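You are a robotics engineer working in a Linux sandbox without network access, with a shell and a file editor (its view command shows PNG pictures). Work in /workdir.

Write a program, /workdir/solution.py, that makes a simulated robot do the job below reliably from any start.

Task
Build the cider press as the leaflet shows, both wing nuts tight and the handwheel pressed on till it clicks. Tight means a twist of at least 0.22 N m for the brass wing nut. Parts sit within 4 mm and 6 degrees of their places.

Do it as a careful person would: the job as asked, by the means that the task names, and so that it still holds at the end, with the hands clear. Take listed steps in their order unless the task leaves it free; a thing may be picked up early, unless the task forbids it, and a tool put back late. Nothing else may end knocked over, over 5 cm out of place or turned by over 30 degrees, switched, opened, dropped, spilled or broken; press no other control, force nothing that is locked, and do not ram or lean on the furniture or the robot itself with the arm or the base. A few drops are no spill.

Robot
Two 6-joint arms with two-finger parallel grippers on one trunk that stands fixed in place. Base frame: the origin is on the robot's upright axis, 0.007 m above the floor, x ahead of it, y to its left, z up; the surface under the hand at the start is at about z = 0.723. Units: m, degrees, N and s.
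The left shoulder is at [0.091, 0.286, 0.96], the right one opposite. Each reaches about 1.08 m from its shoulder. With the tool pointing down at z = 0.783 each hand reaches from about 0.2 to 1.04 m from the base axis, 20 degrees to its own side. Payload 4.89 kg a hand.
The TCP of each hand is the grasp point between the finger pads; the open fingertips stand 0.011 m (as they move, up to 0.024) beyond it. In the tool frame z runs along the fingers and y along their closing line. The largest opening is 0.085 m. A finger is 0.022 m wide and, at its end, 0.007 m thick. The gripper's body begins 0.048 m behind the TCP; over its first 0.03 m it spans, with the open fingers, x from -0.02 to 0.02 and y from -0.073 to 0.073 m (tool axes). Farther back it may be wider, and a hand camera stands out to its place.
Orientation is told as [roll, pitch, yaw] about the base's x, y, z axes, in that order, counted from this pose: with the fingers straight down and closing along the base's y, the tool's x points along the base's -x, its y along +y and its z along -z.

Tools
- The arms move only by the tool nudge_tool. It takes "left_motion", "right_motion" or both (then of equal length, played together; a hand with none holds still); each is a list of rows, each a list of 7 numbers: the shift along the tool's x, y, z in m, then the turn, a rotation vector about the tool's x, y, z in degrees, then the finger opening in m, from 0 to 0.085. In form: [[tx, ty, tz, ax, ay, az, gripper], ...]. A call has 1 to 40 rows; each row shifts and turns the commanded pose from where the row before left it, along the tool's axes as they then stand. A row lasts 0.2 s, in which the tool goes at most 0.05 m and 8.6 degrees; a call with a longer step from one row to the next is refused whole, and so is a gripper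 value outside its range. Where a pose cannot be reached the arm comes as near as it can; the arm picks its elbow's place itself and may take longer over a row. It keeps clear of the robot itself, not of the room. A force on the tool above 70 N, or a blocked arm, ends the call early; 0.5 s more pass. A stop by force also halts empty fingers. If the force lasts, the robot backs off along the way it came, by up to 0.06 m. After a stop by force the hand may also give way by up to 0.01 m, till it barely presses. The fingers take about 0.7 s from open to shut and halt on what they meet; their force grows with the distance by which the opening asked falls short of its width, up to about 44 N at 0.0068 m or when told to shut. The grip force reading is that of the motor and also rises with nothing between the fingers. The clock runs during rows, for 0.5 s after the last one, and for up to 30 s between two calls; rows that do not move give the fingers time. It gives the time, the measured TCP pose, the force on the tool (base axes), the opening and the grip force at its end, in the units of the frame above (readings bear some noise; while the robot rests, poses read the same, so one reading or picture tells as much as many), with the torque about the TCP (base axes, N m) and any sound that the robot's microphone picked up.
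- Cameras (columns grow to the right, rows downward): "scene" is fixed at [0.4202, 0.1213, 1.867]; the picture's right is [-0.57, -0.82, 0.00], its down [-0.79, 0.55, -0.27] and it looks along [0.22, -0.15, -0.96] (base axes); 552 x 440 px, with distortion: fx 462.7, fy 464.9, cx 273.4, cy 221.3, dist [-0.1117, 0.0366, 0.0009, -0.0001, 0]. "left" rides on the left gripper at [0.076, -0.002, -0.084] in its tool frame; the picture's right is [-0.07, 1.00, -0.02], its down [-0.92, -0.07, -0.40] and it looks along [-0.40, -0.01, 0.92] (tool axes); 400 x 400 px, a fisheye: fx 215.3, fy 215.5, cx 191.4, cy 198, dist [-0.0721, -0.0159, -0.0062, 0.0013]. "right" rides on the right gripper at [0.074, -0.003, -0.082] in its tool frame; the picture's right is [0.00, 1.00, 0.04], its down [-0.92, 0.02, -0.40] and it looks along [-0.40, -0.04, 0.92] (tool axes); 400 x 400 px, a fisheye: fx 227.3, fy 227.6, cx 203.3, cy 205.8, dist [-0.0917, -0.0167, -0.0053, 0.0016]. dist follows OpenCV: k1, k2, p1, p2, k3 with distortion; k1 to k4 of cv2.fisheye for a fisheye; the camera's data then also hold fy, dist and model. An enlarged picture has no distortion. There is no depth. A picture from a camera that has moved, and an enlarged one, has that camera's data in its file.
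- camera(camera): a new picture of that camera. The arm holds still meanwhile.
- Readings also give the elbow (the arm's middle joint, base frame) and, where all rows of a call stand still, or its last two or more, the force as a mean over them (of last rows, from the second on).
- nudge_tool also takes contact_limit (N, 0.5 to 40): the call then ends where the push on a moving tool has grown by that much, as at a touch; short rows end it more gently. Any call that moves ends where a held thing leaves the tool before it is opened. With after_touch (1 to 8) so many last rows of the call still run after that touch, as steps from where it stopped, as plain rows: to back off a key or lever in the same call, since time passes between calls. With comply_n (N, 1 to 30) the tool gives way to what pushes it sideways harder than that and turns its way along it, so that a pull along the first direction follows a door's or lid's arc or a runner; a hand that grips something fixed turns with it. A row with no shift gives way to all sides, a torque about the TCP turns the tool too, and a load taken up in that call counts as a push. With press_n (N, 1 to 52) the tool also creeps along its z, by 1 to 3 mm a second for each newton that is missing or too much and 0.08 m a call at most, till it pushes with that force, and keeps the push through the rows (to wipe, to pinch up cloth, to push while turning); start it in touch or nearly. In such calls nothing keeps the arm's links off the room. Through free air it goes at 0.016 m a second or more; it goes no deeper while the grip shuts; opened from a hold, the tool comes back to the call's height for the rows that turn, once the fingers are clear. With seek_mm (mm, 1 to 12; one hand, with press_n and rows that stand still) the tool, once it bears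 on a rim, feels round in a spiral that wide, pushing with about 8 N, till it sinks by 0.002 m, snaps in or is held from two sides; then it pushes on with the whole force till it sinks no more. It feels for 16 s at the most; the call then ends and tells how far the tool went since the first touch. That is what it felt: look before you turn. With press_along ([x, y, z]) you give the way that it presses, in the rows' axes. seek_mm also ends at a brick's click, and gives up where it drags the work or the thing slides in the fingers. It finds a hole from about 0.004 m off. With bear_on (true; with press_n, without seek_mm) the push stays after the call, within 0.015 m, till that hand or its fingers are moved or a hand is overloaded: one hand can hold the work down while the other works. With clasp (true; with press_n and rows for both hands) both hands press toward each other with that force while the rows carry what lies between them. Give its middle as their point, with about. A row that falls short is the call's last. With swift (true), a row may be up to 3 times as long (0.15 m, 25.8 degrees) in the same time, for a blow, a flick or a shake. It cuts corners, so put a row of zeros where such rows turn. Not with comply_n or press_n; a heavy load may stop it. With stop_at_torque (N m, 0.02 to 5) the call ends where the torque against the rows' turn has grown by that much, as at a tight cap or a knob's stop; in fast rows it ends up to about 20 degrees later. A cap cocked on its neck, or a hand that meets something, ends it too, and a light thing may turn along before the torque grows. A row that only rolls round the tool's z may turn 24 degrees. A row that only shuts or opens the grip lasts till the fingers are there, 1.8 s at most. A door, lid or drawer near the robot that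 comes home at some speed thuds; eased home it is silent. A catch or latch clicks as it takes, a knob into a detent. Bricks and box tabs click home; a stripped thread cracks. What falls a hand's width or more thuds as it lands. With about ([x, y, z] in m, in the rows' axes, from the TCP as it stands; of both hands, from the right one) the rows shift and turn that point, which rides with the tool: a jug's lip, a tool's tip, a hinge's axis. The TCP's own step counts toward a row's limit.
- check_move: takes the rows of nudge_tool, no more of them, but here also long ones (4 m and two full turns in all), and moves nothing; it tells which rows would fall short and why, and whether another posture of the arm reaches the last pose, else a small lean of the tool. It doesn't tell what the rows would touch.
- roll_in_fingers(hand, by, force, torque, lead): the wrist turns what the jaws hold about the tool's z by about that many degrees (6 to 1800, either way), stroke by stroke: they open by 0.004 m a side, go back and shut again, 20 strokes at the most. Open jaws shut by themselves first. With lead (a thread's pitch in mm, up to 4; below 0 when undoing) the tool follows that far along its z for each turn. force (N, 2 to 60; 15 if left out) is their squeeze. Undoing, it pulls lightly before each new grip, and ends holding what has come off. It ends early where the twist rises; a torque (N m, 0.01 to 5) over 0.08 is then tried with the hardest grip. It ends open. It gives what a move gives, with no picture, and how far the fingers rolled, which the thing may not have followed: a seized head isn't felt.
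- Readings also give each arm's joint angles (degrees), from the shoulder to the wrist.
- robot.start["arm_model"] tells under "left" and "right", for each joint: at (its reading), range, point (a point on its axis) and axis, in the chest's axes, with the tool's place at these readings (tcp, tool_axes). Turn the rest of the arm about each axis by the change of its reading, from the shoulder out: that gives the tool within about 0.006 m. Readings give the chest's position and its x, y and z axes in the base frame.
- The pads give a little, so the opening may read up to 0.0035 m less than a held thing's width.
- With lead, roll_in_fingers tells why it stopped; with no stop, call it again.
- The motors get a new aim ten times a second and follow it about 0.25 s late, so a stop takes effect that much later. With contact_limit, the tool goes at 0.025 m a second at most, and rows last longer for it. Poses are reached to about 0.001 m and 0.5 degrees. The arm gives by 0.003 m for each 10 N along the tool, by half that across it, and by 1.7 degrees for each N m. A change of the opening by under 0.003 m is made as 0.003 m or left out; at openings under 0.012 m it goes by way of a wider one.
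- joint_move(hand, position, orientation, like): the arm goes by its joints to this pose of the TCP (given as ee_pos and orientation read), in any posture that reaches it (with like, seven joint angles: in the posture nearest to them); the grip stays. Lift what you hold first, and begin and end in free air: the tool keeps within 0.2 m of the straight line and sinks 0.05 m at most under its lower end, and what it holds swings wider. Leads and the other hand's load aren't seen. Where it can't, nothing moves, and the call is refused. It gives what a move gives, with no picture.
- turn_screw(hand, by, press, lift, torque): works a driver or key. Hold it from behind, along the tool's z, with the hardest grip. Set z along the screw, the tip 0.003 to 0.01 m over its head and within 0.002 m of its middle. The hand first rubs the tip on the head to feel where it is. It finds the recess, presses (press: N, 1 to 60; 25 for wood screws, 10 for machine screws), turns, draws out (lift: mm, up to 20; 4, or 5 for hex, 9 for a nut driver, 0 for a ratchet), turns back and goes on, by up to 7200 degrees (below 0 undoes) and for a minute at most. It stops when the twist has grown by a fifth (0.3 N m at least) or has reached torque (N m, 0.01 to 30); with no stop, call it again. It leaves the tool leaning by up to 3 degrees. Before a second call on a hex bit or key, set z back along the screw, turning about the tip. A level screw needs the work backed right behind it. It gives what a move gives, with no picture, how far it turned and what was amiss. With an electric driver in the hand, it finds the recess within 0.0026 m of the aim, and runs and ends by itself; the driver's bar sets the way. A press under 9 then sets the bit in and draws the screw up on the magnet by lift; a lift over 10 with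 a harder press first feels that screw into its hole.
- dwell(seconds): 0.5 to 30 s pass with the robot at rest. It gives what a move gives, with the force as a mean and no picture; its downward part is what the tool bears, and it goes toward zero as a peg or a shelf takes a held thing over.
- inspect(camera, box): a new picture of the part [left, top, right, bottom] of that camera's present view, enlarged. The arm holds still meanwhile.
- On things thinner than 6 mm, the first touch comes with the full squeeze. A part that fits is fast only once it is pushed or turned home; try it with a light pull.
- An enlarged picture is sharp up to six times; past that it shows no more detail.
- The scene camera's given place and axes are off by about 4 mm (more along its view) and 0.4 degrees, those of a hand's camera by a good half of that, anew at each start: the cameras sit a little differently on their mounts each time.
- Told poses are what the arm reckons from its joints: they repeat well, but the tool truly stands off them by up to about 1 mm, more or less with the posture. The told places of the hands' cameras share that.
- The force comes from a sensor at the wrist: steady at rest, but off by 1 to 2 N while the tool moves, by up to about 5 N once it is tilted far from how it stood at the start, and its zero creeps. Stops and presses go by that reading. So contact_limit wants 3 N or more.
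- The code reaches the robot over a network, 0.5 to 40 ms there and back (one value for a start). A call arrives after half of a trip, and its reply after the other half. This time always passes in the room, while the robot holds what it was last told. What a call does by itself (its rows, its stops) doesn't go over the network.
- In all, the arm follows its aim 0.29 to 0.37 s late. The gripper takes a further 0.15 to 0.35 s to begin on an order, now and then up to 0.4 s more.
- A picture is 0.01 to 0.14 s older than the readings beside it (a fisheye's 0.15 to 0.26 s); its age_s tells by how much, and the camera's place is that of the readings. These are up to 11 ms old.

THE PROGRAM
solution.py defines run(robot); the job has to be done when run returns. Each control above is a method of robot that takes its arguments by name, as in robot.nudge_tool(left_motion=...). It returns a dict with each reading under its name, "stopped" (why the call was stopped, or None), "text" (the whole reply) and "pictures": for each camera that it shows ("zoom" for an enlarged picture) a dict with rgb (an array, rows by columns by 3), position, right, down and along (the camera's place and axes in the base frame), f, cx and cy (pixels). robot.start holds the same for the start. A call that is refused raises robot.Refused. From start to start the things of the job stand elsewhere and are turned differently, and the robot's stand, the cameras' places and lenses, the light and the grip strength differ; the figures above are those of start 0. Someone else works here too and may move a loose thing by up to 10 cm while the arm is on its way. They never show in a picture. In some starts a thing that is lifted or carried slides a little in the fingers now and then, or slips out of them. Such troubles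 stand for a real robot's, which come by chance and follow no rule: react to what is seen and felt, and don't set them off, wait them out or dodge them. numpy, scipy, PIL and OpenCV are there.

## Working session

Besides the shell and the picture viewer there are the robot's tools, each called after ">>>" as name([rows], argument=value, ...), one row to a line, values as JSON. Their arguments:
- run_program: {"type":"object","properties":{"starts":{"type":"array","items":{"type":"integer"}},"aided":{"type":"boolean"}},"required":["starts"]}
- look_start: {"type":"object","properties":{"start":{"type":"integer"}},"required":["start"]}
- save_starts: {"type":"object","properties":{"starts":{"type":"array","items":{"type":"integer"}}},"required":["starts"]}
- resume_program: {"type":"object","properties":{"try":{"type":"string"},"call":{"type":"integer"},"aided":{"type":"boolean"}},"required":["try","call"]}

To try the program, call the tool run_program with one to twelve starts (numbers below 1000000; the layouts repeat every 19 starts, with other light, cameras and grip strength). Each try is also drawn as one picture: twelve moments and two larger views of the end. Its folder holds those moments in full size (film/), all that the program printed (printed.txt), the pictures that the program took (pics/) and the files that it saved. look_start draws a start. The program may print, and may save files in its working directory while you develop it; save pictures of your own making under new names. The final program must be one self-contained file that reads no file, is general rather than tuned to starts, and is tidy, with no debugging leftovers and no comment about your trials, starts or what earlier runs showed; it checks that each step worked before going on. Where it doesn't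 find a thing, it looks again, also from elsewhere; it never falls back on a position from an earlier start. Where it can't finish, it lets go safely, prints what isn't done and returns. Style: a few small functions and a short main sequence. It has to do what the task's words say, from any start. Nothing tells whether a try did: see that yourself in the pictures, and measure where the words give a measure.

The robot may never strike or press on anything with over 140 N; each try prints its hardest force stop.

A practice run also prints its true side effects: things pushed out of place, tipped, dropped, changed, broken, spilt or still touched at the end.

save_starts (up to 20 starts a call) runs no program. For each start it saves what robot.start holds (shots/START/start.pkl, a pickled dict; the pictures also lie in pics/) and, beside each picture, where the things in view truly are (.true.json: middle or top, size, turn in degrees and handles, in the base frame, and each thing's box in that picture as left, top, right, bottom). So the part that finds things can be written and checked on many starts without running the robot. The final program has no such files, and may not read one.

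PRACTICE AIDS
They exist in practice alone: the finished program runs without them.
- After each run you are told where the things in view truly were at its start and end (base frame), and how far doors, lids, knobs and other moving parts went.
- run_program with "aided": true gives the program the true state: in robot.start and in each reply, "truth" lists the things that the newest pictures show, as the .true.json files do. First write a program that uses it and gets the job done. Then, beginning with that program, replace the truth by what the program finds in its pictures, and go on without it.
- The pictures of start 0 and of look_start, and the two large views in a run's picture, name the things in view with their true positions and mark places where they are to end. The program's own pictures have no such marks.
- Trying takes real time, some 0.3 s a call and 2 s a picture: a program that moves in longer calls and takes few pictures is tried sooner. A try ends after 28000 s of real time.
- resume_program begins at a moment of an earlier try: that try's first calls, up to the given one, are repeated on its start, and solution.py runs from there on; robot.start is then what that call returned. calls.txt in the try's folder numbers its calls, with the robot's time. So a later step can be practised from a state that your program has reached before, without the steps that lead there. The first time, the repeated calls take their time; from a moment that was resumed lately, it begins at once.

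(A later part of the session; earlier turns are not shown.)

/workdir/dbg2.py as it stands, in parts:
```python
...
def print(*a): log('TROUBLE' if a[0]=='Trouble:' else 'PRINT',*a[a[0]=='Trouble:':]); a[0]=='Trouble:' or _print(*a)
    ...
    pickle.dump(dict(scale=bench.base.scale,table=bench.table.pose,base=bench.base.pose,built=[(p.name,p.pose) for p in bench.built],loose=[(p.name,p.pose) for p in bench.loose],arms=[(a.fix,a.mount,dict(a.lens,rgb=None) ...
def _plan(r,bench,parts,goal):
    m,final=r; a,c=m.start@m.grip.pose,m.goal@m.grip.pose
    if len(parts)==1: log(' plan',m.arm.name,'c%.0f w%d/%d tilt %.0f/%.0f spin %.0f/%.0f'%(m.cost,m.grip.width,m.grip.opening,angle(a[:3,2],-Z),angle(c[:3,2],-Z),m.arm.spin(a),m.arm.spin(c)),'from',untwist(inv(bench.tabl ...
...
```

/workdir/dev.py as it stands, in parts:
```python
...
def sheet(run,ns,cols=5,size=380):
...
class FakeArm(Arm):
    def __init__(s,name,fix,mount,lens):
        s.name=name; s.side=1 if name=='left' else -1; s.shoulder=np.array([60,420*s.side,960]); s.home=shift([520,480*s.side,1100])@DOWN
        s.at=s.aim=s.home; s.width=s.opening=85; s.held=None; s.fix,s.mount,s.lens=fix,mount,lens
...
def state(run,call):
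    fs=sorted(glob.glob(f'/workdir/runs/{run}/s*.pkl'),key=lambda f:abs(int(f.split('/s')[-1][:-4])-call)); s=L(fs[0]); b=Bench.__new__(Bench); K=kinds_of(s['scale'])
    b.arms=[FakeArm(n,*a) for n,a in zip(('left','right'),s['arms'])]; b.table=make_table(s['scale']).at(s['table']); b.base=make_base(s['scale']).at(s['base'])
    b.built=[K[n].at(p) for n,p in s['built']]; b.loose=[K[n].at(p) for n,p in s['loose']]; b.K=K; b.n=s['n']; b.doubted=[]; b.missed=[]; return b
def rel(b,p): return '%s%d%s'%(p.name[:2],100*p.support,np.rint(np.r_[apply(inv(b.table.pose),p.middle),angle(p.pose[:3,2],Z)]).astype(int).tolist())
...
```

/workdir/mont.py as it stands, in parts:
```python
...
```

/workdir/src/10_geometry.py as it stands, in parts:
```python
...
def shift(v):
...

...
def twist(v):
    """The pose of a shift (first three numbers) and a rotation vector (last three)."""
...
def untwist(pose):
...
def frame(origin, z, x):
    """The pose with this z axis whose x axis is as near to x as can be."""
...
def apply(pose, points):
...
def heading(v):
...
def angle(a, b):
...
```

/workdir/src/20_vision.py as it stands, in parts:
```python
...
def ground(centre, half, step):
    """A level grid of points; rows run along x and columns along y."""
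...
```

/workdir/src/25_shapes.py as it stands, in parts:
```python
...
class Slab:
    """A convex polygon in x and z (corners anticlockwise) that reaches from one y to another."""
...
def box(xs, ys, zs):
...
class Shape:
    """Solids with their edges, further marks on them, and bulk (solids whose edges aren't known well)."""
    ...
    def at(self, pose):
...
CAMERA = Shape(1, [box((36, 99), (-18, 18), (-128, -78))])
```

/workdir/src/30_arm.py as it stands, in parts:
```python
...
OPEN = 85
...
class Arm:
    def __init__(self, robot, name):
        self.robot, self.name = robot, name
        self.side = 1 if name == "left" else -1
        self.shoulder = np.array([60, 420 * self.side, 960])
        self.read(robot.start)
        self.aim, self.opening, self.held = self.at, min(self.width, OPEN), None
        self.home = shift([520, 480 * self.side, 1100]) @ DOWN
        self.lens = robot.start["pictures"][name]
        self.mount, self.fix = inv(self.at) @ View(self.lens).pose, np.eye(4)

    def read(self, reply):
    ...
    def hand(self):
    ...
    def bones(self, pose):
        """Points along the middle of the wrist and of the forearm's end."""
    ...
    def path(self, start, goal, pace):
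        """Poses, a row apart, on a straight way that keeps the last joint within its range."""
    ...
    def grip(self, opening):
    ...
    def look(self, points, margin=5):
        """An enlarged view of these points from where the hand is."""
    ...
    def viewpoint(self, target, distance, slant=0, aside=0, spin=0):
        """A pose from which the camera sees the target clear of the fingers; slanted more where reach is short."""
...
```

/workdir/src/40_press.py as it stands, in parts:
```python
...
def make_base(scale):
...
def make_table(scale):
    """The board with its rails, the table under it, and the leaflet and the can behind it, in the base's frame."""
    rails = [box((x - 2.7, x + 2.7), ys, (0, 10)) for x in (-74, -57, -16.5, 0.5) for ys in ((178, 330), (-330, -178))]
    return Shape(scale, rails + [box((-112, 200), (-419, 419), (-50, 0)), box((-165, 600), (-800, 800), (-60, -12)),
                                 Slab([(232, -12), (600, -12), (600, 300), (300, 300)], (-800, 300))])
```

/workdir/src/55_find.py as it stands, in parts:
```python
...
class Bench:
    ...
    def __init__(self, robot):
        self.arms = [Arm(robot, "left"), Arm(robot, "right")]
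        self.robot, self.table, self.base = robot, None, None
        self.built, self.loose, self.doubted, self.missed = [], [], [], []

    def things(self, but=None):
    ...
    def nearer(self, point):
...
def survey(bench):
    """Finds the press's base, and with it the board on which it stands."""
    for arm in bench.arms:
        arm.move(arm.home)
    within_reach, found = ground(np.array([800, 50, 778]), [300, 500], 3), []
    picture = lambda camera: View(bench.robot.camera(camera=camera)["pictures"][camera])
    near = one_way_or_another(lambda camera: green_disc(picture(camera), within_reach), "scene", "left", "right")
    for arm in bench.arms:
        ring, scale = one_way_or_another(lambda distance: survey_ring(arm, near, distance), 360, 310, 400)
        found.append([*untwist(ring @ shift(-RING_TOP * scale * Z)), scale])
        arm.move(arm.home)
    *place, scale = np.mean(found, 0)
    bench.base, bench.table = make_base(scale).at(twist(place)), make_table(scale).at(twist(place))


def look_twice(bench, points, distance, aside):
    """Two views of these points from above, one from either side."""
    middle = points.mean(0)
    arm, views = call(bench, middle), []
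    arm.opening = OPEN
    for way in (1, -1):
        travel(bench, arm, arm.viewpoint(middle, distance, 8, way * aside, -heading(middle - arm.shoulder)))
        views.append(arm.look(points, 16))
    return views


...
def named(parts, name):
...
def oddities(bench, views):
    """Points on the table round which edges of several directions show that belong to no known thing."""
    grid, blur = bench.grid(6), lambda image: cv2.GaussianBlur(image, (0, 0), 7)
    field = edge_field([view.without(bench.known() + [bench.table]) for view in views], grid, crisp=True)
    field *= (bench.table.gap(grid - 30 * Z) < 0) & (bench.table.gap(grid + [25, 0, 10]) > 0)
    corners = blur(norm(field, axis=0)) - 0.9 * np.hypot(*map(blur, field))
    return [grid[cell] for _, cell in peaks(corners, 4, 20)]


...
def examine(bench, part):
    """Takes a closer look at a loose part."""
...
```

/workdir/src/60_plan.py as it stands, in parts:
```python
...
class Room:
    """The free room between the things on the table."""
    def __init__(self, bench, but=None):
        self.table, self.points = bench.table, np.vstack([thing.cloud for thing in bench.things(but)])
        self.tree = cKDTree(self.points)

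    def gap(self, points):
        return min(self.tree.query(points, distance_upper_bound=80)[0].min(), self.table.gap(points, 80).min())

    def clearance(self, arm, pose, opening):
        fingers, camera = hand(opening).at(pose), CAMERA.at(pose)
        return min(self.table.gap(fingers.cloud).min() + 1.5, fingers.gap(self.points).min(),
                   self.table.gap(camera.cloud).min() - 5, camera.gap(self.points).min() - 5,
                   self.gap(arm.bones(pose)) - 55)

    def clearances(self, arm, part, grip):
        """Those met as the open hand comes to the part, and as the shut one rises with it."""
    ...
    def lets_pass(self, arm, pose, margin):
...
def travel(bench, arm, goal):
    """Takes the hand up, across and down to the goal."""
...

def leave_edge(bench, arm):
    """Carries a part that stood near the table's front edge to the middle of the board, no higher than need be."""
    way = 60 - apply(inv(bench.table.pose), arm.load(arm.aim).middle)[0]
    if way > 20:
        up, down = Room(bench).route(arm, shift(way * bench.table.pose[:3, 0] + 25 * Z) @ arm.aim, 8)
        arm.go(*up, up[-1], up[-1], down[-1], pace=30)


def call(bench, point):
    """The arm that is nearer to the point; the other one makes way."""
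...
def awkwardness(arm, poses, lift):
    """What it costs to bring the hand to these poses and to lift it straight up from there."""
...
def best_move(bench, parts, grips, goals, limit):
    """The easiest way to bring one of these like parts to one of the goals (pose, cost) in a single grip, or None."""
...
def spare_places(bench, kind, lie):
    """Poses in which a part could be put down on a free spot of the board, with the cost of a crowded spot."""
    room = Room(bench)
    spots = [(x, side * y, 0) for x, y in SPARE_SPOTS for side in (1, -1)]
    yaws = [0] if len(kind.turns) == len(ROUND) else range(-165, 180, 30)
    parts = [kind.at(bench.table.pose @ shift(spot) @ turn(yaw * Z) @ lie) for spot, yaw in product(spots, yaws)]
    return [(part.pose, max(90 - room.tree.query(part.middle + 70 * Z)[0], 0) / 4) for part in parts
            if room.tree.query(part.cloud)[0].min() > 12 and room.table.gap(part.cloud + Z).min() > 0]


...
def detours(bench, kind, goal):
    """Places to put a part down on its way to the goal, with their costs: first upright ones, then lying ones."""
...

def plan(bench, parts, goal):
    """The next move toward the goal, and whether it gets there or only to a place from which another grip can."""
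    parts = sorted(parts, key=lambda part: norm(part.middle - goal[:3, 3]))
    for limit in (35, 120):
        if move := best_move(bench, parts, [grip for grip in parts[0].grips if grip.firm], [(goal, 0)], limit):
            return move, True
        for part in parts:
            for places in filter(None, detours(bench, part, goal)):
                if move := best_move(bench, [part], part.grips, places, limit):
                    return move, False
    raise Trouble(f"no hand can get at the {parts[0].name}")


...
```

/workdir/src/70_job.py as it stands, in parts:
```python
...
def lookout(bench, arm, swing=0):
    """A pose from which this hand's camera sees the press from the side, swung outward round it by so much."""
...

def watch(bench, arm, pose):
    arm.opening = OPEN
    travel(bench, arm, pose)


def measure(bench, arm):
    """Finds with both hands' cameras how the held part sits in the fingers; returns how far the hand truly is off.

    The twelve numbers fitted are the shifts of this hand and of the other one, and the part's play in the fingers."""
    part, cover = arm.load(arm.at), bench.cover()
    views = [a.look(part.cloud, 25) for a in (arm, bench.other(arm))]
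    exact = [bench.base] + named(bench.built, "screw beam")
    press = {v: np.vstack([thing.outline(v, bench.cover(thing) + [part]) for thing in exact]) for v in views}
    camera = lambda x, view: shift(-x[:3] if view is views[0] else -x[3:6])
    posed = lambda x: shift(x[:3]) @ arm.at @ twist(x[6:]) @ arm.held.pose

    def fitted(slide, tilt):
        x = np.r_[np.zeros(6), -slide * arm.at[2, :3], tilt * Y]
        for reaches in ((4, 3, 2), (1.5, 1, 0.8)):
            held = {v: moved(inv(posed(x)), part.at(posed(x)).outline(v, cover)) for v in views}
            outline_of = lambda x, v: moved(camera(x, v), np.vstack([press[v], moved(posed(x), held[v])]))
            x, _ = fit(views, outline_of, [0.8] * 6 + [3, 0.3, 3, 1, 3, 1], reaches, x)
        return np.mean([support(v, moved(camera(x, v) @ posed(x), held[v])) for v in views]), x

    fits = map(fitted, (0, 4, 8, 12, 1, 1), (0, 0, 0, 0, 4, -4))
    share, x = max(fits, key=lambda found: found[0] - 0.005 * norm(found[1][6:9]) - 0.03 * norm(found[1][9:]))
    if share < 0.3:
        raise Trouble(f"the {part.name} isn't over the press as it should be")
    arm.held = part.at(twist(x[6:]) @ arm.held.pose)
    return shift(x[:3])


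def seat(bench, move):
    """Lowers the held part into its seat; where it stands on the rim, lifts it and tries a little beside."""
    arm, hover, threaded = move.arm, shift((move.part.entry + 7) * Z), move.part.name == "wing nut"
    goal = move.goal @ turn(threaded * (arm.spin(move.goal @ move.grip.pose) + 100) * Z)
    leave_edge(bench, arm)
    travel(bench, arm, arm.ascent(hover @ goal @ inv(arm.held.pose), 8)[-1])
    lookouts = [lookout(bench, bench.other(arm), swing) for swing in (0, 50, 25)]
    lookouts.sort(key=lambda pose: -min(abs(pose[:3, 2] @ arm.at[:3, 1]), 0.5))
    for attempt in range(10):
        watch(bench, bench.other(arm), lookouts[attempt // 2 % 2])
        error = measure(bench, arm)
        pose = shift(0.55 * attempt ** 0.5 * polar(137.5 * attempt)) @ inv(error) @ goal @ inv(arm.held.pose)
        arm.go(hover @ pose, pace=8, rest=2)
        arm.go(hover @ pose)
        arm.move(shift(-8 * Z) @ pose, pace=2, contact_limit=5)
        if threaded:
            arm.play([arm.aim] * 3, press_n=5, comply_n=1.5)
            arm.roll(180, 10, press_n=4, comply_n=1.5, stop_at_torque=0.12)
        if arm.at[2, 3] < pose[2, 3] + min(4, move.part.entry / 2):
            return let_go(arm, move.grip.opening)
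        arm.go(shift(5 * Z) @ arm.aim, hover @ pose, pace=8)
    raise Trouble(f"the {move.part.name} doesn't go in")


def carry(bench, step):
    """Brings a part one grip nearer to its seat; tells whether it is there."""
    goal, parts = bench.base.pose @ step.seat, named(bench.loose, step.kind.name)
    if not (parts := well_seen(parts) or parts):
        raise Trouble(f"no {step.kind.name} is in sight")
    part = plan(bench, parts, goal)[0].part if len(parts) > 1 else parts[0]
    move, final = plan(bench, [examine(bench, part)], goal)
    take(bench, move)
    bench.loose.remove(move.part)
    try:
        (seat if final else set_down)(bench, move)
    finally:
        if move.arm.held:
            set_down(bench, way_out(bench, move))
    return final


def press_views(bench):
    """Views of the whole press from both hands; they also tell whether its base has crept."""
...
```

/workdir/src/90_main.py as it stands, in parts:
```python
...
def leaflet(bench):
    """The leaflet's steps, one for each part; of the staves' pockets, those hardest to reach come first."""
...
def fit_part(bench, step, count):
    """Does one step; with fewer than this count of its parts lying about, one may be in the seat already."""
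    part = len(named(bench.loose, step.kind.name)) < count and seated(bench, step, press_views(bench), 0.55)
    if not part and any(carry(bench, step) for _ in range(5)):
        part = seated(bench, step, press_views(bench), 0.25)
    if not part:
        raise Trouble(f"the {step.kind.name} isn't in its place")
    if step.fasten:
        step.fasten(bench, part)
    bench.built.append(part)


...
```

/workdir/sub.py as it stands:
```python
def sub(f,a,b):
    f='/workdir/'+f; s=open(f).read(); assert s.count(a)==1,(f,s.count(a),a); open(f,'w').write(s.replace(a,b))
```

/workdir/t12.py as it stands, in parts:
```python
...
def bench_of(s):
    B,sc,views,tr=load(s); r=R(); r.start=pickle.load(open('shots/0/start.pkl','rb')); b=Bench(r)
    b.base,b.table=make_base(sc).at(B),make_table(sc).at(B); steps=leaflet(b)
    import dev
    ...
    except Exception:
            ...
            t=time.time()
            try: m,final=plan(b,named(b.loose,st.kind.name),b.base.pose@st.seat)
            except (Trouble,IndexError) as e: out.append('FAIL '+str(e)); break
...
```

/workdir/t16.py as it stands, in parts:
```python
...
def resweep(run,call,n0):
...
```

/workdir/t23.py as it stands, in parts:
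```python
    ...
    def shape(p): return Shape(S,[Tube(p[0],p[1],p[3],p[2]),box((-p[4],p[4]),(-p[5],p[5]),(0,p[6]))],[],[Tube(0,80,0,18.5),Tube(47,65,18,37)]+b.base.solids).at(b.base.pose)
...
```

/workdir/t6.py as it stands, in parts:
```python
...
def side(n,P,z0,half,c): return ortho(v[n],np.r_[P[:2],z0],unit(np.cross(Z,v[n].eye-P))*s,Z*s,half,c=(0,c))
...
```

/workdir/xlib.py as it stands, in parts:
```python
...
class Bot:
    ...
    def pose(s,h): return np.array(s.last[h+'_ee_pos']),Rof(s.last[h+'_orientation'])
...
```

```bash
cd /workdir && cat > t31.py <<'EOF'
from dev import *
import time
exec(open('src/90_main.py').read())
def desc(m):
    if not m: return 'None'
    a,c=m.start@m.grip.pose,m.goal@m.grip.pose
    return '%s%s c%.0f(g%.0f) w%d t%.0f/%.0f'%(m.part.name[:2],m.arm.name[0].upper(),m.cost,m.grip.cost,m.grip.width,angle(a[:3,2],-Z),angle(c[:3,2],-Z))
for run,calls in (('022_start109',(440,453,560,573,585,597)),('022_start105',(407,472,485,497,509,680))):
    for c in calls:
        b=state(run,c); st=leaflet(b)[len(b.built)]; goal=b.base.pose@st.seat
        for p in named(b.loose,st.kind.name):
            out=[]
            for places in detours(b,p,goal):
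                t=time.time(); m=best_move(b,[p],p.grips,places,120); out.append('%s toll>=%.0f %.0fs'%(desc(m),min(c for _,c in places),time.time()-t))
            print(run,c,rel(b,p),' | '.join(out),flush=True)
EOF
OMP_NUM_THREADS=1 python3 t31.py
```

```text
022_start109 440 wi0[40, -437, -4, 91] wiR c38(g9) w10 t44/31 toll>=1 1s | wiR c34(g8) w10 t28/30 toll>=2 1s
022_start109 440 wi0[-124, 306, -4, 90] wiL c28(g12) w10 t43/31 toll>=1 3s | wiL c25(g12) w10 t27/10 toll>=2 3s
022_start109 453 wi0[40, -437, -4, 91] wiR c37(g9) w10 t44/31 toll>=1 1s | wiR c34(g8) w10 t28/30 toll>=2 1s
022_start109 453 wi0[-61, 372, 14, 0] wiL c9(g6) w4 t0/0 toll>=1 1s | wiL c31(g12) w40 t50/40 toll>=2 19s
022_start109 560 wi0[65, -330, 9, 90] wiR c39(g7) w10 t10/61 toll>=5 3s | wiR c14(g6) w10 t0/0 toll>=3 1s
022_start109 573 wi0[-60, -375, 9, 90] wiL c35(g8) w10 t30/45 toll>=5 2s | wiR c13(g6) w10 t0/0 toll>=3 1s
022_start109 585 wi0[65, -330, 9, 90] wiL c38(g12) w40 t40/30 toll>=5 2s | wiR c13(g6) w10 t0/0 toll>=3 1s
022_start109 597 wi0[-60, -375, 9, 90] wiL c35(g8) w10 t30/45 toll>=5 2s | wiR c13(g6) w10 t0/0 toll>=3 1s
022_start105 407 oa0[59, 217, 9, 89] oaL c27(g8) w9 t29/60 toll>=0 2s | oaL c13(g6) w9 t1/0 toll>=4 1s
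022_start105 472 oa0[41, 133, 3, 90] oaL c72(g15) w21 t30/60 toll>=0 3s | oaL c21(g12) w21 t2/0 toll>=3 3s
022_start105 485 oa0[65, 240, 5, 90] oaL c32(g15) w21 t45/45 toll>=0 2s | oaL c18(g11) w21 t0/0 toll>=4 5s
022_start105 497 oa0[65, 330, 5, 90] oaL c32(g15) w21 t45/45 toll>=0 2s | oaL c17(g11) w21 t0/0 toll>=3 5s
022_start105 509 oa0[65, 240, 5, 90] oaL c32(g15) w21 t45/45 toll>=0 2s | oaL c18(g11) w21 t0/0 toll>=4 5s
022_start105 680 oa0[65, 329, 4, 90] oaL c34(g15) w21 t45/45 toll>=0 2s | oaL c18(g11) w21 t1/0 toll>=3 3s
```

```bash
cd /workdir && cat > /tmp/p1.py <<'EOF'
import sys; sys.path.insert(0,'/workdir')
from sub import sub
sub('src/30_arm.py','shift([520, 480 * self.side, 1100])','shift([350, 320 * self.side, 1130])')
sub('src/40_press.py','''    """The board with its rails, the table under it, and the leaflet and the can behind it, in the base's frame."""''','''    """The board with its rails and the table under it, in the base's frame."""''')
sub('src/40_press.py','''    return Shape(scale, rails + [box((-112, 200), (-419, 419), (-50, 0)), box((-165, 600), (-800, 800), (-60, -12)),
                                 Slab([(232, -12), (600, -12), (600, 300), (300, 300)], (-800, 300))])
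''','''    return Shape(scale, rails + [box((-112, 200), (-419, 419), (-50, 0)), box((-165, 600), (-800, 800), (-60, -12))])


def make_surroundings():
    """The side walls, and the room behind the board that the leaflet and the can take up."""
    walls = [box((-600, 600), ys, (-60, 900)) for ys in ((765, 1200), (-1200, -765))]
    return Shape(1, walls + [Slab([(265, 60), (600, 60), (600, 300), (310, 300)], (-800, 300)),
                             box((240, 600), (-800, -420), (-60, 330))])
''')
sub('src/55_find.py','''        self.robot, self.table, self.base = robot, None, None''','''        self.robot, self.table, self.surroundings, self.base = robot, None, None, None''')
sub('src/55_find.py','''    bench.base, bench.table = make_base(scale).at(twist(place)), make_table(scale).at(twist(place))
''','''    shapes = make_base(scale), make_table(scale), make_surroundings()
    bench.base, bench.table, bench.surroundings = (shape.at(twist(place)) for shape in shapes)
''')
sub('src/55_find.py','''    """Two views of these points from above, one from either side."""
    middle = points.mean(0)
    arm, views = call(bench, middle), []
    arm.opening = OPEN
    for way in (1, -1):
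        travel(bench, arm, arm.viewpoint(middle, distance, 8, way * aside, -heading(middle - arm.shoulder)))
        views.append(arm.look(points, 16))
    return views
''','''    """Two views of these points from above, one from either side; the hand leans inward where a wall is near."""
    middle, room = points.mean(0), Room(bench)
    arm, views = call(bench, middle), []
    for inward in range(0, 41, 5):
        poses = [arm.viewpoint(middle, distance, 8, way * aside + arm.side * inward, -heading(middle - arm.shoulder))
                 for way in (1, -1)]
        if all(room.lets_pass(arm, pose, 15) for pose in poses):
            break
    for pose in poses:
        watch(bench, arm, pose)
        views.append(arm.look(points, 16))
    return views
''')
sub('src/55_find.py','''(bench.table.gap(grid + [25, 0, 10]) > 0)''','''(bench.surroundings.gap(grid + [50, 0, 60]) > 0)''')
sub('src/60_plan.py','''        self.table, self.points = bench.table, np.vstack([thing.cloud for thing in bench.things(but)])
        self.tree = cKDTree(self.points)

    def gap(self, points):
        return min(self.tree.query(points, distance_upper_bound=80)[0].min(), self.table.gap(points, 80).min())

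    def clearance(self, arm, pose, opening):
        fingers, camera = hand(opening).at(pose), CAMERA.at(pose)
        return min(self.table.gap(fingers.cloud).min() + 1.5, fingers.gap(self.points).min(),
                   self.table.gap(camera.cloud).min() - 5, camera.gap(self.points).min() - 5,
                   self.gap(arm.bones(pose)) - 55)
''','''        self.furniture = bench.table, bench.surroundings
        self.points = np.vstack([thing.cloud for thing in bench.things(but)])
        self.tree = cKDTree(self.points)

    def to_furniture(self, points):
        return min(piece.gap(points, 80).min() for piece in self.furniture)

    def gap(self, points):
        return min(self.tree.query(points, distance_upper_bound=80)[0].min(), self.to_furniture(points))

    def clearance(self, arm, pose, opening):
        fingers, camera = hand(opening).at(pose), CAMERA.at(pose)
        return min(self.to_furniture(fingers.cloud) + 1.5, fingers.gap(self.points).min(),
                   self.to_furniture(camera.cloud) - 5, camera.gap(self.points).min() - 5,
                   self.gap(arm.bones(pose)) - 55)
''')
sub('src/60_plan.py','''room.table.gap(part.cloud + Z).min() > 0]''','''room.to_furniture(part.cloud + Z) > 0]''')
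sub('src/60_plan.py','''def leave_edge(''','''def watch(bench, arm, pose):
    arm.opening = OPEN
    travel(bench, arm, pose)


def leave_edge(''')
sub('src/70_job.py','''def watch(bench, arm, pose):
    arm.opening = OPEN
    travel(bench, arm, pose)


''','')
sub('src/60_plan.py','''def plan(bench, parts, goal):
    """The next move toward the goal, and whether it gets there or only to a place from which another grip can."""
    parts = sorted(parts, key=lambda part: norm(part.middle - goal[:3, 3]))
    for limit in (35, 120):
''','''def plan(bench, parts, goal, fair):
    """The next move toward the goal, and whether it gets there or only to a place from which another grip can.

    A move that costs more than what is fair is the last resort."""
    parts = sorted(parts, key=lambda part: norm(part.middle - goal[:3, 3]))
    for limit in (fair, 120):
''')
sub('src/60_plan.py','''            for places in filter(None, detours(bench, part, goal)):
                if move := best_move(bench, [part], part.grips, places, limit):
''','''            for places, allowance in zip(detours(bench, part, goal), (15, 0)):
                if move := places and best_move(bench, [part], part.grips, places, limit + allowance):
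''')
sub('src/70_job.py','''def carry(bench, step):''','''def carry(bench, step, fair):''')
sub('src/70_job.py','''plan(bench, parts, goal)[0].part''','''plan(bench, parts, goal, fair)[0].part''')
sub('src/70_job.py','''[examine(bench, part)], goal)''','''[examine(bench, part)], goal, fair)''')
sub('src/90_main.py','''any(carry(bench, step) for _ in range(5))''','''any(carry(bench, step, fair) for fair in (35, 35, 45, 65, 90, 120))''')
sub('src/90_main.py','''press_views(bench), 0.25)''','''press_views(bench), 0.33)''')
sub('src/70_job.py','''    lookouts = [lookout(bench, bench.other(arm), swing) for swing in (0, 50, 25)]
    lookouts.sort(key=lambda pose: -min(abs(pose[:3, 2] @ arm.at[:3, 1]), 0.5))
    for attempt in range(10):
        watch(bench, bench.other(arm), lookouts[attempt // 2 % 2])
''','''    for attempt in range(10):
        watch(bench, bench.other(arm), side_views(bench, arm)[attempt // 2 % 2])
''')
sub('src/70_job.py','''def measure(''','''def side_views(bench, arm):
    """Lookouts for the other hand; first those that are free and show this hand's fingers broadside."""
    room, other = Room(bench), bench.other(arm)
    worth = lambda pose: room.lets_pass(other, pose, 15) + min(abs(pose[:3, 2] @ arm.at[:3, 1]), 0.5)
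    return sorted((lookout(bench, other, swing) for swing in (0, 50, 25)), key=lambda pose: -worth(pose))


def measure(''')
sub('dbg2.py','def _plan(r,bench,parts,goal):','def _plan(r,bench,parts,goal,fair):')
sub('dev.py','shift([520,480*s.side,1100])','shift([350,320*s.side,1130])')
sub('dev.py',"b.base=make_base(s['scale']).at(s['base'])","b.base=make_base(s['scale']).at(s['base']); b.surroundings=make_surroundings().at(s['table'])")
sub('t12.py',"steps=leaflet(b)","b.surroundings=make_surroundings().at(B); steps=leaflet(b)")
sub('t12.py',"b.base.pose@st.seat)","b.base.pose@st.seat,(35,35,45,65)[k])")
EOF
python3 /tmp/p1.py && cat > t32.py <<'EOF'
from dev import *
import dev
for run in sorted(glob.glob('runs/02[12]_*')):
    b=state(run[5:],0); room=Room(b); W=b.surroundings
    out=[]
    for a in b.arms:
        g=lambda p:'%.0f'%W.gap(a.bones(p),300).min()
        out.append(a.name[0]+' home '+g(a.home)+' look '+' '.join(g(lookout(b,a,s))+'/%.0f'%room.clearance(a,lookout(b,a,s),85) for s in (0,25,50)))
    print(run,b.base.pose[:2,3].round(),'%.0f'%heading(b.base.pose[:3,0]),out)
    ps=[]
    dev.call=lambda b,p:b.nearer(p); dev.watch=lambda b,a,p:ps.append('%.0f'%angle(p[:3,2],-Z)+':%.0f'%room.clearance(a,p,85)); FakeArm.look=lambda *a:None
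    for y, x in product((440, 230, 0, -230, -440), (-60, 140)):
        look_twice(b, ground(apply(b.table.pose, [x, y, 50]), [90, 105], 5).reshape(-1, 3), 380, 13)
    for p in ((0,500),(200,500),(0,-500),(200,-500),(220,-400),(260,0)): look_twice(b,apply(b.table.pose,[[*p,0]]),260,22)
    print('   ',' '.join(ps[:4]),'..',' '.join(ps[16:20]),'|',' '.join(ps[20:]))
EOF
OMP_NUM_THREADS=1 python3 t32.py
```

```text
runs/021_start101 [763. -43.] -4 ['l home 300 look 300/25 290/25 225/25', 'r home 300 look 300/25 277/25 217/25']
    13:25 13:25 15:25 16:25 .. 12:25 14:25 12:25 14:25 | 32:25 12:25 36:25 17:25 15:25 29:25 20:-21 66:18 19:19 65:-5 29:16 39:17
runs/021_start102 [818.  66.] -6 ['l home 300 look 300/25 300/25 272/25', 'r home 203 look 300/25 221/25 188/25']
    14:25 12:25 23:25 22:25 .. 14:25 12:25 17:20 16:25 | 24:25 21:18 39:25 37:25 12:15 32:25 14:16 47:25 18:16 53:18 83:-66 45:16
runs/021_start103 [809.  87.] 1 ['l home 300 look 300/25 300/25 251/25', 'r home 244 look 300/25 256/25 202/25']
    15:25 12:25 17:25 15:25 .. 14:25 12:25 17:25 16:25 | 29:25 15:25 30:25 26:17 12:22 32:25 16:15 42:25 25:25 72:-33 38:25 43:23
runs/022_start105 [770. -61.] -6 ['l home 300 look 300/25 296/25 229/25', 'r home 300 look 300/25 273/25 215/25']
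    13:25 14:25 16:25 17:25 .. 12:25 14:25 12:25 14:25 | 32:25 12:25 38:25 20:25 15:23 29:25 20:-24 65:16 20:15 65:5 29:15 39:22
runs/022_start106 [720. 140.] 4 ['l home 300 look 300/25 300/25 258/25', 'r home 216 look 300/25 239/25 194/25']
    16:25 10:25 15:25 11:25 .. 15:25 11:25 15:25 12:25 | 25:25 19:25 66:-22 21:13 8:25 36:25 18:-17 63:9 19:20 64:-47 65:-53 22:25
runs/022_start107 [749. -35.] -4 ['l home 300 look 300/25 290/25 225/25', 'r home 300 look 300/25 275/25 218/25']
    13:25 13:25 14:25 15:25 .. 12:25 14:25 12:25 14:25 | 32:25 12:25 35:25 17:25 15:23 29:25 20:-26 65:13 19:14 65:6 27:25 77:-52
runs/022_start108 [733. 115.] 3 ['l home 300 look 300/25 300/25 252/25', 'r home 231 look 300/25 251/25 205/25']
    15:25 11:25 15:25 11:25 .. 15:25 12:25 15:25 12:25 | 25:25 19:22 67:-12 21:25 13:24 31:25 19:-17 64:7 20:16 65:-48 45:25 19:16
runs/022_start109 [840. 165.] 5 ['l home 300 look 300/25 300/25 247/25', 'r home 219 look 300/25 261/25 206/25']
    16:25 11:25 18:25 15:25 .. 15:25 11:25 23:16 21:25 | 30:25 14:25 31:25 25:20 8:25 36:25 27:25 48:25 37:25 41:25 38:25 40:25
runs/022_start110 [738. 130.] 2 ['l home 300 look 300/25 300/25 262/25', 'r home 209 look 300/25 238/25 194/25']
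    15:25 11:25 15:25 11:25 .. 15:25 11:25 15:25 12:25 | 25:25 19:25 26:25 20:22 13:20 31:25 19:-10 64:4 20:23 64:-51 46:21 19:21
```

```bash
cd /workdir && cat > t33.py <<'EOF'
from dev import *
b=state('021_start101',0); room=Room(b); T=inv(b.table.pose)
for p in ((0,-500),(200,-500),(220,-400)):
  m=apply(b.table.pose,[*p,0]); a=b.nearer(m)
  for lean in (0,5,10,15,20):
    for way in (1,-1):
        q=a.viewpoint(m,260+5*lean,8+lean,way*22+a.side*lean,-heading(m-a.shoulder))
        bn=a.bones(q); g=b.surroundings.gap(bn,300)
        print(p,lean,way,'tilt %.0f'%angle(q[:3,2],-Z),apply(T,q[:3,3]).round(),'clr %.0f'%room.clearance(a,q,85),apply(T,bn[g.argmin()]).round(),g.min().round())
EOF
OMP_NUM_THREADS=1 python3 t33.py
```

```text
(0, -500) 0 1 tilt 20 [  30. -554.  166.] clr -2 [-120. -712.  410.] 53.0
(0, -500) 0 -1 tilt 24 [  45. -427.  155.] clr 25 [  64. -332.  377.] 176.0
(0, -500) 5 1 tilt 15 [  10. -545.  195.] clr 25 [-158. -682.  433.] 83.0
(0, -500) 5 -1 tilt 29 [  28. -400.  172.] clr 25 [  30. -284.  384.] 210.0
(0, -500) 10 1 tilt 13 [ -14. -531.  222.] clr 25 [-199. -649.  450.] 116.0
(0, -500) 10 -1 tilt 35 [   8. -370.  183.] clr 25 [  -1. -286.  307.] 241.0
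(0, -500) 15 1 tilt 14 [ -41. -512.  245.] clr 25 [-241. -612.  461.] 153.0
(0, -500) 15 -1 tilt 41 [ -14. -338.  188.] clr 25 [ -33. -241.  302.] 273.0
(0, -500) 20 1 tilt 18 [ -72. -487.  263.] clr 25 [-283. -572.  463.] 193.0
(0, -500) 20 -1 tilt 47 [ -38. -303.  186.] clr 25 [ -66. -197.  288.] 300.0
(200, -500) 0 1 tilt 21 [ 214. -554.  168.] clr -23 [ 199. -605.  309.] 41.0
(200, -500) 0 -1 tilt 24 [ 220. -425.  159.] clr 1 [ 210. -364.  296.] 56.0
(200, -500) 5 1 tilt 16 [ 204. -546.  196.] clr -13 [ 188. -584.  340.] 52.0
(200, -500) 5 -1 tilt 29 [ 219. -400.  173.] clr 3 [ 213. -328.  305.] 92.0
(200, -500) 10 1 tilt 13 [ 187. -533.  222.] clr 9 [ 164. -558.  368.] 76.0
(200, -500) 10 -1 tilt 34 [ 205. -371.  184.] clr 20 [ 194. -287.  308.] 116.0
(200, -500) 15 1 tilt 14 [ 159. -514.  245.] clr 25 [ 124. -525.  391.] 116.0
(200, -500) 15 -1 tilt 41 [ 182. -339.  189.] clr 25 [ 160. -244.  303.] 148.0
(200, -500) 20 1 tilt 18 [ 128. -491.  263.] clr 25 [  81. -488.  406.] 159.0
(200, -500) 20 -1 tilt 47 [ 157. -305.  187.] clr 25 [ 126. -200.  289.] 179.0
(220, -400) 0 1 tilt 23 [ 229. -459.  167.] clr -36 [ 211. -515.  305.] 29.0
(220, -400) 0 -1 tilt 24 [ 226. -329.  162.] clr 25 [ 204. -273.  300.] 104.0
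(220, -400) 5 1 tilt 18 [ 224. -452.  194.] clr -32 [ 208. -495.  337.] 32.0
(220, -400) 5 -1 tilt 29 [ 215. -305.  177.] clr 25 [ 191. -237.  308.] 118.0
(220, -400) 10 1 tilt 14 [ 212. -441.  221.] clr -19 [ 193. -471.  367.] 47.0
(220, -400) 10 -1 tilt 34 [ 204. -277.  188.] clr 25 [ 178. -198.  312.] 132.0
(220, -400) 15 1 tilt 15 [ 182. -425.  245.] clr 19 [ 149. -443.  390.] 91.0
(220, -400) 15 -1 tilt 39 [ 184. -247.  194.] clr 25 [ 152. -158.  309.] 157.0
(220, -400) 20 1 tilt 18 [ 149. -406.  264.] clr 25 [ 102. -411.  406.] 138.0
(220, -400) 20 -1 tilt 46 [ 155. -216.  192.] clr 25 [ 112. -117.  296.] 193.0
```

```bash
cd /workdir && cat > /tmp/p2.py <<'EOF'
import sys; sys.path.insert(0,'/workdir')
from sub import sub
sub('src/55_find.py','''the hand leans inward where a wall is near."""''','''the hand leans away where room is short."""''')
sub('src/55_find.py','''    for inward in range(0, 41, 5):
        poses = [arm.viewpoint(middle, distance, 8, way * aside + arm.side * inward, -heading(middle - arm.shoulder))
                 for way in (1, -1)]
''','''    for lean in range(0, 21, 5):
        poses = [arm.viewpoint(middle, distance + 5 * lean, 8 + lean, way * aside + arm.side * lean,
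                               -heading(middle - arm.shoulder)) for way in (1, -1)]
''')
sub('src/70_job.py','''    for attempt in range(10):
        watch(bench, bench.other(arm), side_views(bench, arm)[attempt // 2 % 2])
''','''    lookouts = [lookout(bench, bench.other(arm), swing) for swing in (0, 50, 25)]
    lookouts.sort(key=lambda pose: -min(abs(pose[:3, 2] @ arm.at[:3, 1]), 0.5))
    for attempt in range(10):
        watch(bench, bench.other(arm), lookouts[attempt // 2 % 2])
''')
s=open('src/70_job.py').read(); i=s.index('def side_views'); j=s.index('def measure('); open('src/70_job.py','w').write(s[:i]+s[j:])
EOF
python3 /tmp/p2.py && OMP_NUM_THREADS=1 python3 t32.py | grep '^   ' ; cat t16.py; grep -n "SWEEP" runs/022_start10[67]/log.txt | cut -c1-200 | head -8;  grep -n "SWEEP" runs/022_start107/log.txt | cut -c1-200 | head -3; ls runs/022_start106/s*.pkl | head -3; grep -n "STEP 1[67]" -A3 runs/022_start107/log.txt | head -20
```

```text
    13:25 13:25 15:25 16:25 .. 12:25 14:25 12:25 14:25 | 33:25 14:25 36:25 17:25 15:25 29:25 14:25 41:25 15:19 39:25 31:17 35:25
    14:25 12:25 23:25 22:25 .. 14:25 12:25 17:20 16:25 | 24:25 21:18 39:25 37:25 15:25 39:25 15:25 41:25 17:24 41:25 48:15 46:25
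    15:25 12:25 17:25 15:25 .. 14:25 12:25 17:25 16:25 | 29:25 15:25 30:25 26:17 14:18 33:25 15:25 40:25 26:18 32:25 38:25 43:23
    13:25 14:25 16:25 17:25 .. 12:25 14:25 12:25 14:25 | 33:25 14:25 37:25 20:25 15:25 29:25 14:25 41:25 14:19 40:25 31:16 33:25
    16:25 10:25 15:25 11:25 .. 15:25 11:25 15:25 12:25 | 25:25 19:25 36:16 12:25 15:25 38:25 15:25 38:25 19:25 44:25 38:25 17:25
    13:25 13:25 14:25 15:25 .. 12:25 14:25 12:25 14:25 | 28:25 17:16 35:25 15:25 16:24 29:25 14:25 40:25 15:16 39:25 27:25 36:25
    15:25 11:25 15:25 11:25 .. 15:25 12:25 15:25 12:25 | 25:25 19:22 30:25 16:25 15:19 32:25 15:25 39:25 18:25 44:25 39:25 18:25
    16:25 11:25 18:25 15:25 .. 15:25 11:25 23:16 21:25 | 30:25 14:25 31:25 25:20 15:25 38:25 24:25 45:25 35:25 40:25 38:25 40:25
    15:25 11:25 15:25 11:25 .. 15:25 11:25 15:25 12:25 | 25:25 19:25 26:25 20:22 15:25 38:25 15:25 38:25 19:25 44:25 35:25 24:25
# t16.py RUN CALL FIRSTVIEW : offline re-sweep
from dev import *
import dev,time
exec(open('src/90_main.py').read())
def resweep(run,call,n0):
    b=state(run,call); views=[V(run,n) for n in range(n0,n0+20)]
    names=[s.kind.name for s in leaflet(b)]
    for p in b.built: names.remove(p.name)
    it=iter([views]+[[]]*20); dev.look_twice=lambda *a:next(it); t=time.time(); T=b.table.pose; sweep(b,[b.K[n] for n in names])
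    print(run,'%.0f s'%(time.time()-t),len(b.loose),'of',len(names),'table',untwist(inv(T)@b.table.pose)[[0,1,5]],'%.2f'%b.table.support,[rel(b,p) for p in b.loose if p.support<.62 or p.name[0]=='w' or abs(p.pose[2,2])<.95]); return b,views
if __name__=='__main__': resweep(sys.argv[1],int(sys.argv[2]),int(sys.argv[3]))
runs/022_start106/log.txt:3:SWEEP 13 18 of 19 oa58[-11, 249, 12, 94] wi64[-10, -408, 8, 87] wi68[-122, 168, 2, 76] oa54[-8, -311, 50, 1]
runs/022_start106/log.txt:10:SWEEP 35 18 of 19 oa50[-9, -311, 50, 1] wi70[-121, 168, 1, 76] wi70[-10, -408, 8, 88]
runs/022_start106/log.txt:17:SWEEP 57 19 of 19 bl40[-7, 6, 37, 7] oa50[-9, -311, 50, 1] wi69[-121, 168, 0, 76] wi69[-10, -408, 8, 87]
runs/022_start106/log.txt:22:SWEEP 79 18 of 19 wi63[-121, 169, 1, 75] oa52[-9, -311, 50, 0] wi67[-10, -408, 8, 88] oa60[-8, -196, 49, 0] oa60[-66, 312, 51, 0]
runs/022_start106/log.txt:29:SWEEP 101 18 of 19 wi66[-10, -408, 8, 88] oa53[-9, -311, 50, 0] wi69[-121, 168, 2, 75]
runs/022_start106/log.txt:36:SWEEP 123 18 of 19 oa46[-55, 35, 71, 1] wi66[-121, 169, 0, 75] wi69[-10, -408, 8, 89] oa61[-8, -196, 50, 0]
runs/022_start106/log.txt:43:SWEEP 145 18 of 19 oa50[-9, -310, 49, 0] wi67[-10, -408, 8, 88] wi67[-120, 168, 1, 75]
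runs/022_start106/log.txt:50:SWEEP 167 18 of 19 wi63[-10, -408, 8, 88] oa49[-8, -311, 47, 0] wi67[-120, 168, 1, 75] oa60[-8, -196, 49, 0]
3:SWEEP 13 19 of 19 wi59[-14, -360, 8, 92] wi61[224, 283, -5, 125] oa56[-29, -310, 50, 0] bl56[88, 431, 13, 1] oa57[-8, -202, 48, 0] oa59[-89, -199, 51, 0] oa60[-68, -242, 51, 0]
159:SWEEP 150 3 of 3 wi68[224, 283, -5, 125] wi61[63, 244, 10, 2]
190:SWEEP 180 2 of 2 wi68[224, 283, -5, 125]
runs/022_start106/s025.pkl
runs/022_start106/s070.pkl
runs/022_start106/s116.pkl
148:STEP 16 wing nut call 422 real 1259
149-  exam 145 sup 0.88 [0.5 0.  0. ] tilt 90
150- plan right c34 w10/22 tilt 43/31 spin -62/95 from [ -10. -370.    8.  -85.  -31.   -1.] [  62.  243.    3.  -10.   24. -133.]
151-  fit take 147 sup 0.89 [-0.3  0.3 -0.1]
--
154:STEP 16 wing nut call 436 real 1366
155-  exam 148 sup 0.93 [0.7 1.2 0.5] tilt 124
156-TROUBLE no hand can get at the wing nut
157-  base sup 0.46 [ 0.5 -0.9 -0.5]
--
160:STEP 16 wing nut call 485 real 1449
161-  exam 170 sup 0.85 [0.2 0.3 0.9] tilt 1
162- plan left c9 w4/16 tilt 1/0 spin -50/78 from [ 63. 245.  -0.  -1.  -0.  48.] FINAL
163-  fit take 172 sup 0.86 [-0.4  0.1 -1.4]
--
185:STEP 17 wing nut call 573 real 1859
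186-  exam 178 sup 0.92 [0.7 0.8 0.3] tilt 124
187-TROUBLE no hand can get at the wing nut
188-  base sup 0.46 [ 0.5 -1.   0.9]
--
```

```bash
cd /workdir && cat > t34.py <<'EOF'
from t16 import *
def desc(m):
    if not m: return 'None'
    a,c=m.start@m.grip.pose,m.goal@m.grip.pose
    return '%s%s c%.0f(g%.0f) w%d t%.0f/%.0f'%(m.part.name[:2],m.arm.name[0].upper(),m.cost,m.grip.cost,m.grip.width,angle(a[:3,2],-Z),angle(c[:3,2],-Z))
def sim(b,st,parts=None):
    out=[]
    for fair in (35,35,45,65,90,120):
        t=time.time()
        try: m,final=plan(b,parts or named(b.loose,st.kind.name),b.base.pose@st.seat,fair)
        except (Trouble,IndexError) as e: out.append('FAIL '+str(e)); break
        out.append(desc(m)+('' if final else ' ->'+rel(b,m.part.at(m.goal)))+(' %.0fs'%(time.time()-t) if time.time()-t>5 else ''))
        b.loose.remove(m.part)
        if final: break
        b.loose.append(m.part.at(frame(m.goal[:3,3],Z,m.goal[:3,0]) if angle(m.goal[:3,2],Z)<30 else m.goal)); parts=parts and b.loose[-1:]
    return ' | '.join(out)
if __name__=='__main__':
  b,_=resweep('022_start106',25,13); print(sim(b,leaflet(b)[0]))
  for run,calls in (('022_start107',(573,)),('022_start109',(440,560,573)),('022_start105',(472,485)),('022_start110',(536,))):
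    for c in calls:
        b=state(run,c); st=leaflet(b)[len(b.built)]; print(run,c,sim(b,st),flush=True)
EOF
OMP_NUM_THREADS=1 python3 t34.py
```

```text
022_start106 83 s 19 of 19 table [-0.63 -0.23  0.11] 0.36 ['bl57[209, 351, 13, 8]', 'wi69[-122, 168, 2, 75]', 'wi64[-10, -408, 8, 87]', 'oa49[-8, -311, 49, 0]']
blL c11(g5) w3 t9/0
022_start107 573 FAIL no hand can get at the wing nut
022_start109 440 wiL c28(g12) w10 t43/31 ->wi0[-60, 375, 13, 20] | wiL c20(g6) w4 t0/0
022_start109 560 wiR c39(g7) w10 t10/61 ->wi0[-70, -135, 13, 20] | wiL c25(g5) w10 t28/28 ->wi0[-60, 375, 11, 0] | wiL c14(g6) w4 t0/0
022_start109 573 wiL c35(g8) w10 t30/45 ->wi0[65, 240, 13, 20] | wiL c12(g6) w4 t0/0
022_start105 472 oaL c21(g12) w21 t2/0 ->oa0[65, 240, 5, 90] 9s | oaL c32(g15) w21 t45/45 ->oa0[-60, 375, 49, 0] | oaL c9(g4) w9 t0/0
022_start105 485 oaL c32(g15) w21 t45/45 ->oa0[-60, 375, 49, 0] | oaL c9(g4) w9 t0/0
022_start110 536 wiR c27(g7) w10 t10/61 ->wi0[65, -330, 13, 20] | wiR c9(g6) w4 t0/0
```

```bash
cd /workdir && cat > t35.py <<'EOF'
from t34 import *
b=state('022_start107',573); st=leaflet(b)[len(b.built)]; p=named(b.loose,'wing nut')[0]; print(p.middle, untwist(inv(b.table.pose)@p.pose))
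S=b.surroundings
for name,sur in (('with',S),('without',S.at(shift(500*X)@S.pose))):
    b.surroundings=sur; room=Room(b,p); res=[]
    for arm in b.arms:
        for g in p.grips:
            for t in p.turns:
                q=p.pose@t@g.pose; aw=awkwardness(arm,q,30)
                if aw<np.inf and room.clearance(arm,q,g.opening)>-1:
                    cl=list(room.clearances(arm,p.at(p.pose@t),g)); res.append((min(cl),int(np.argmin(cl)),arm.name,float(aw),g.width,g.opening,round(g.cost),round(angle(q[:3,2],-Z)),round(angle(g.pose[:3,2],-Z))))
    res.sort(reverse=True); print(name,len(res)); [print('  ',r) for r in res[:8]]
    print(sim(b,st)); b.loose=[q for q in b.loose if q.name!='wing nut']+[p]
sheet('022_start107',[178,179,182,183,186,187],3,400)
EOF
OMP_NUM_THREADS=1 python3 t35.py
```

```text
[989.7  231.9  735.83] [217.36 289.47   1.2  -59.14 131.05 -69.63]
with 0
FAIL no hand can get at the wing nut
without 0
FAIL no hand can get at the wing nut
```

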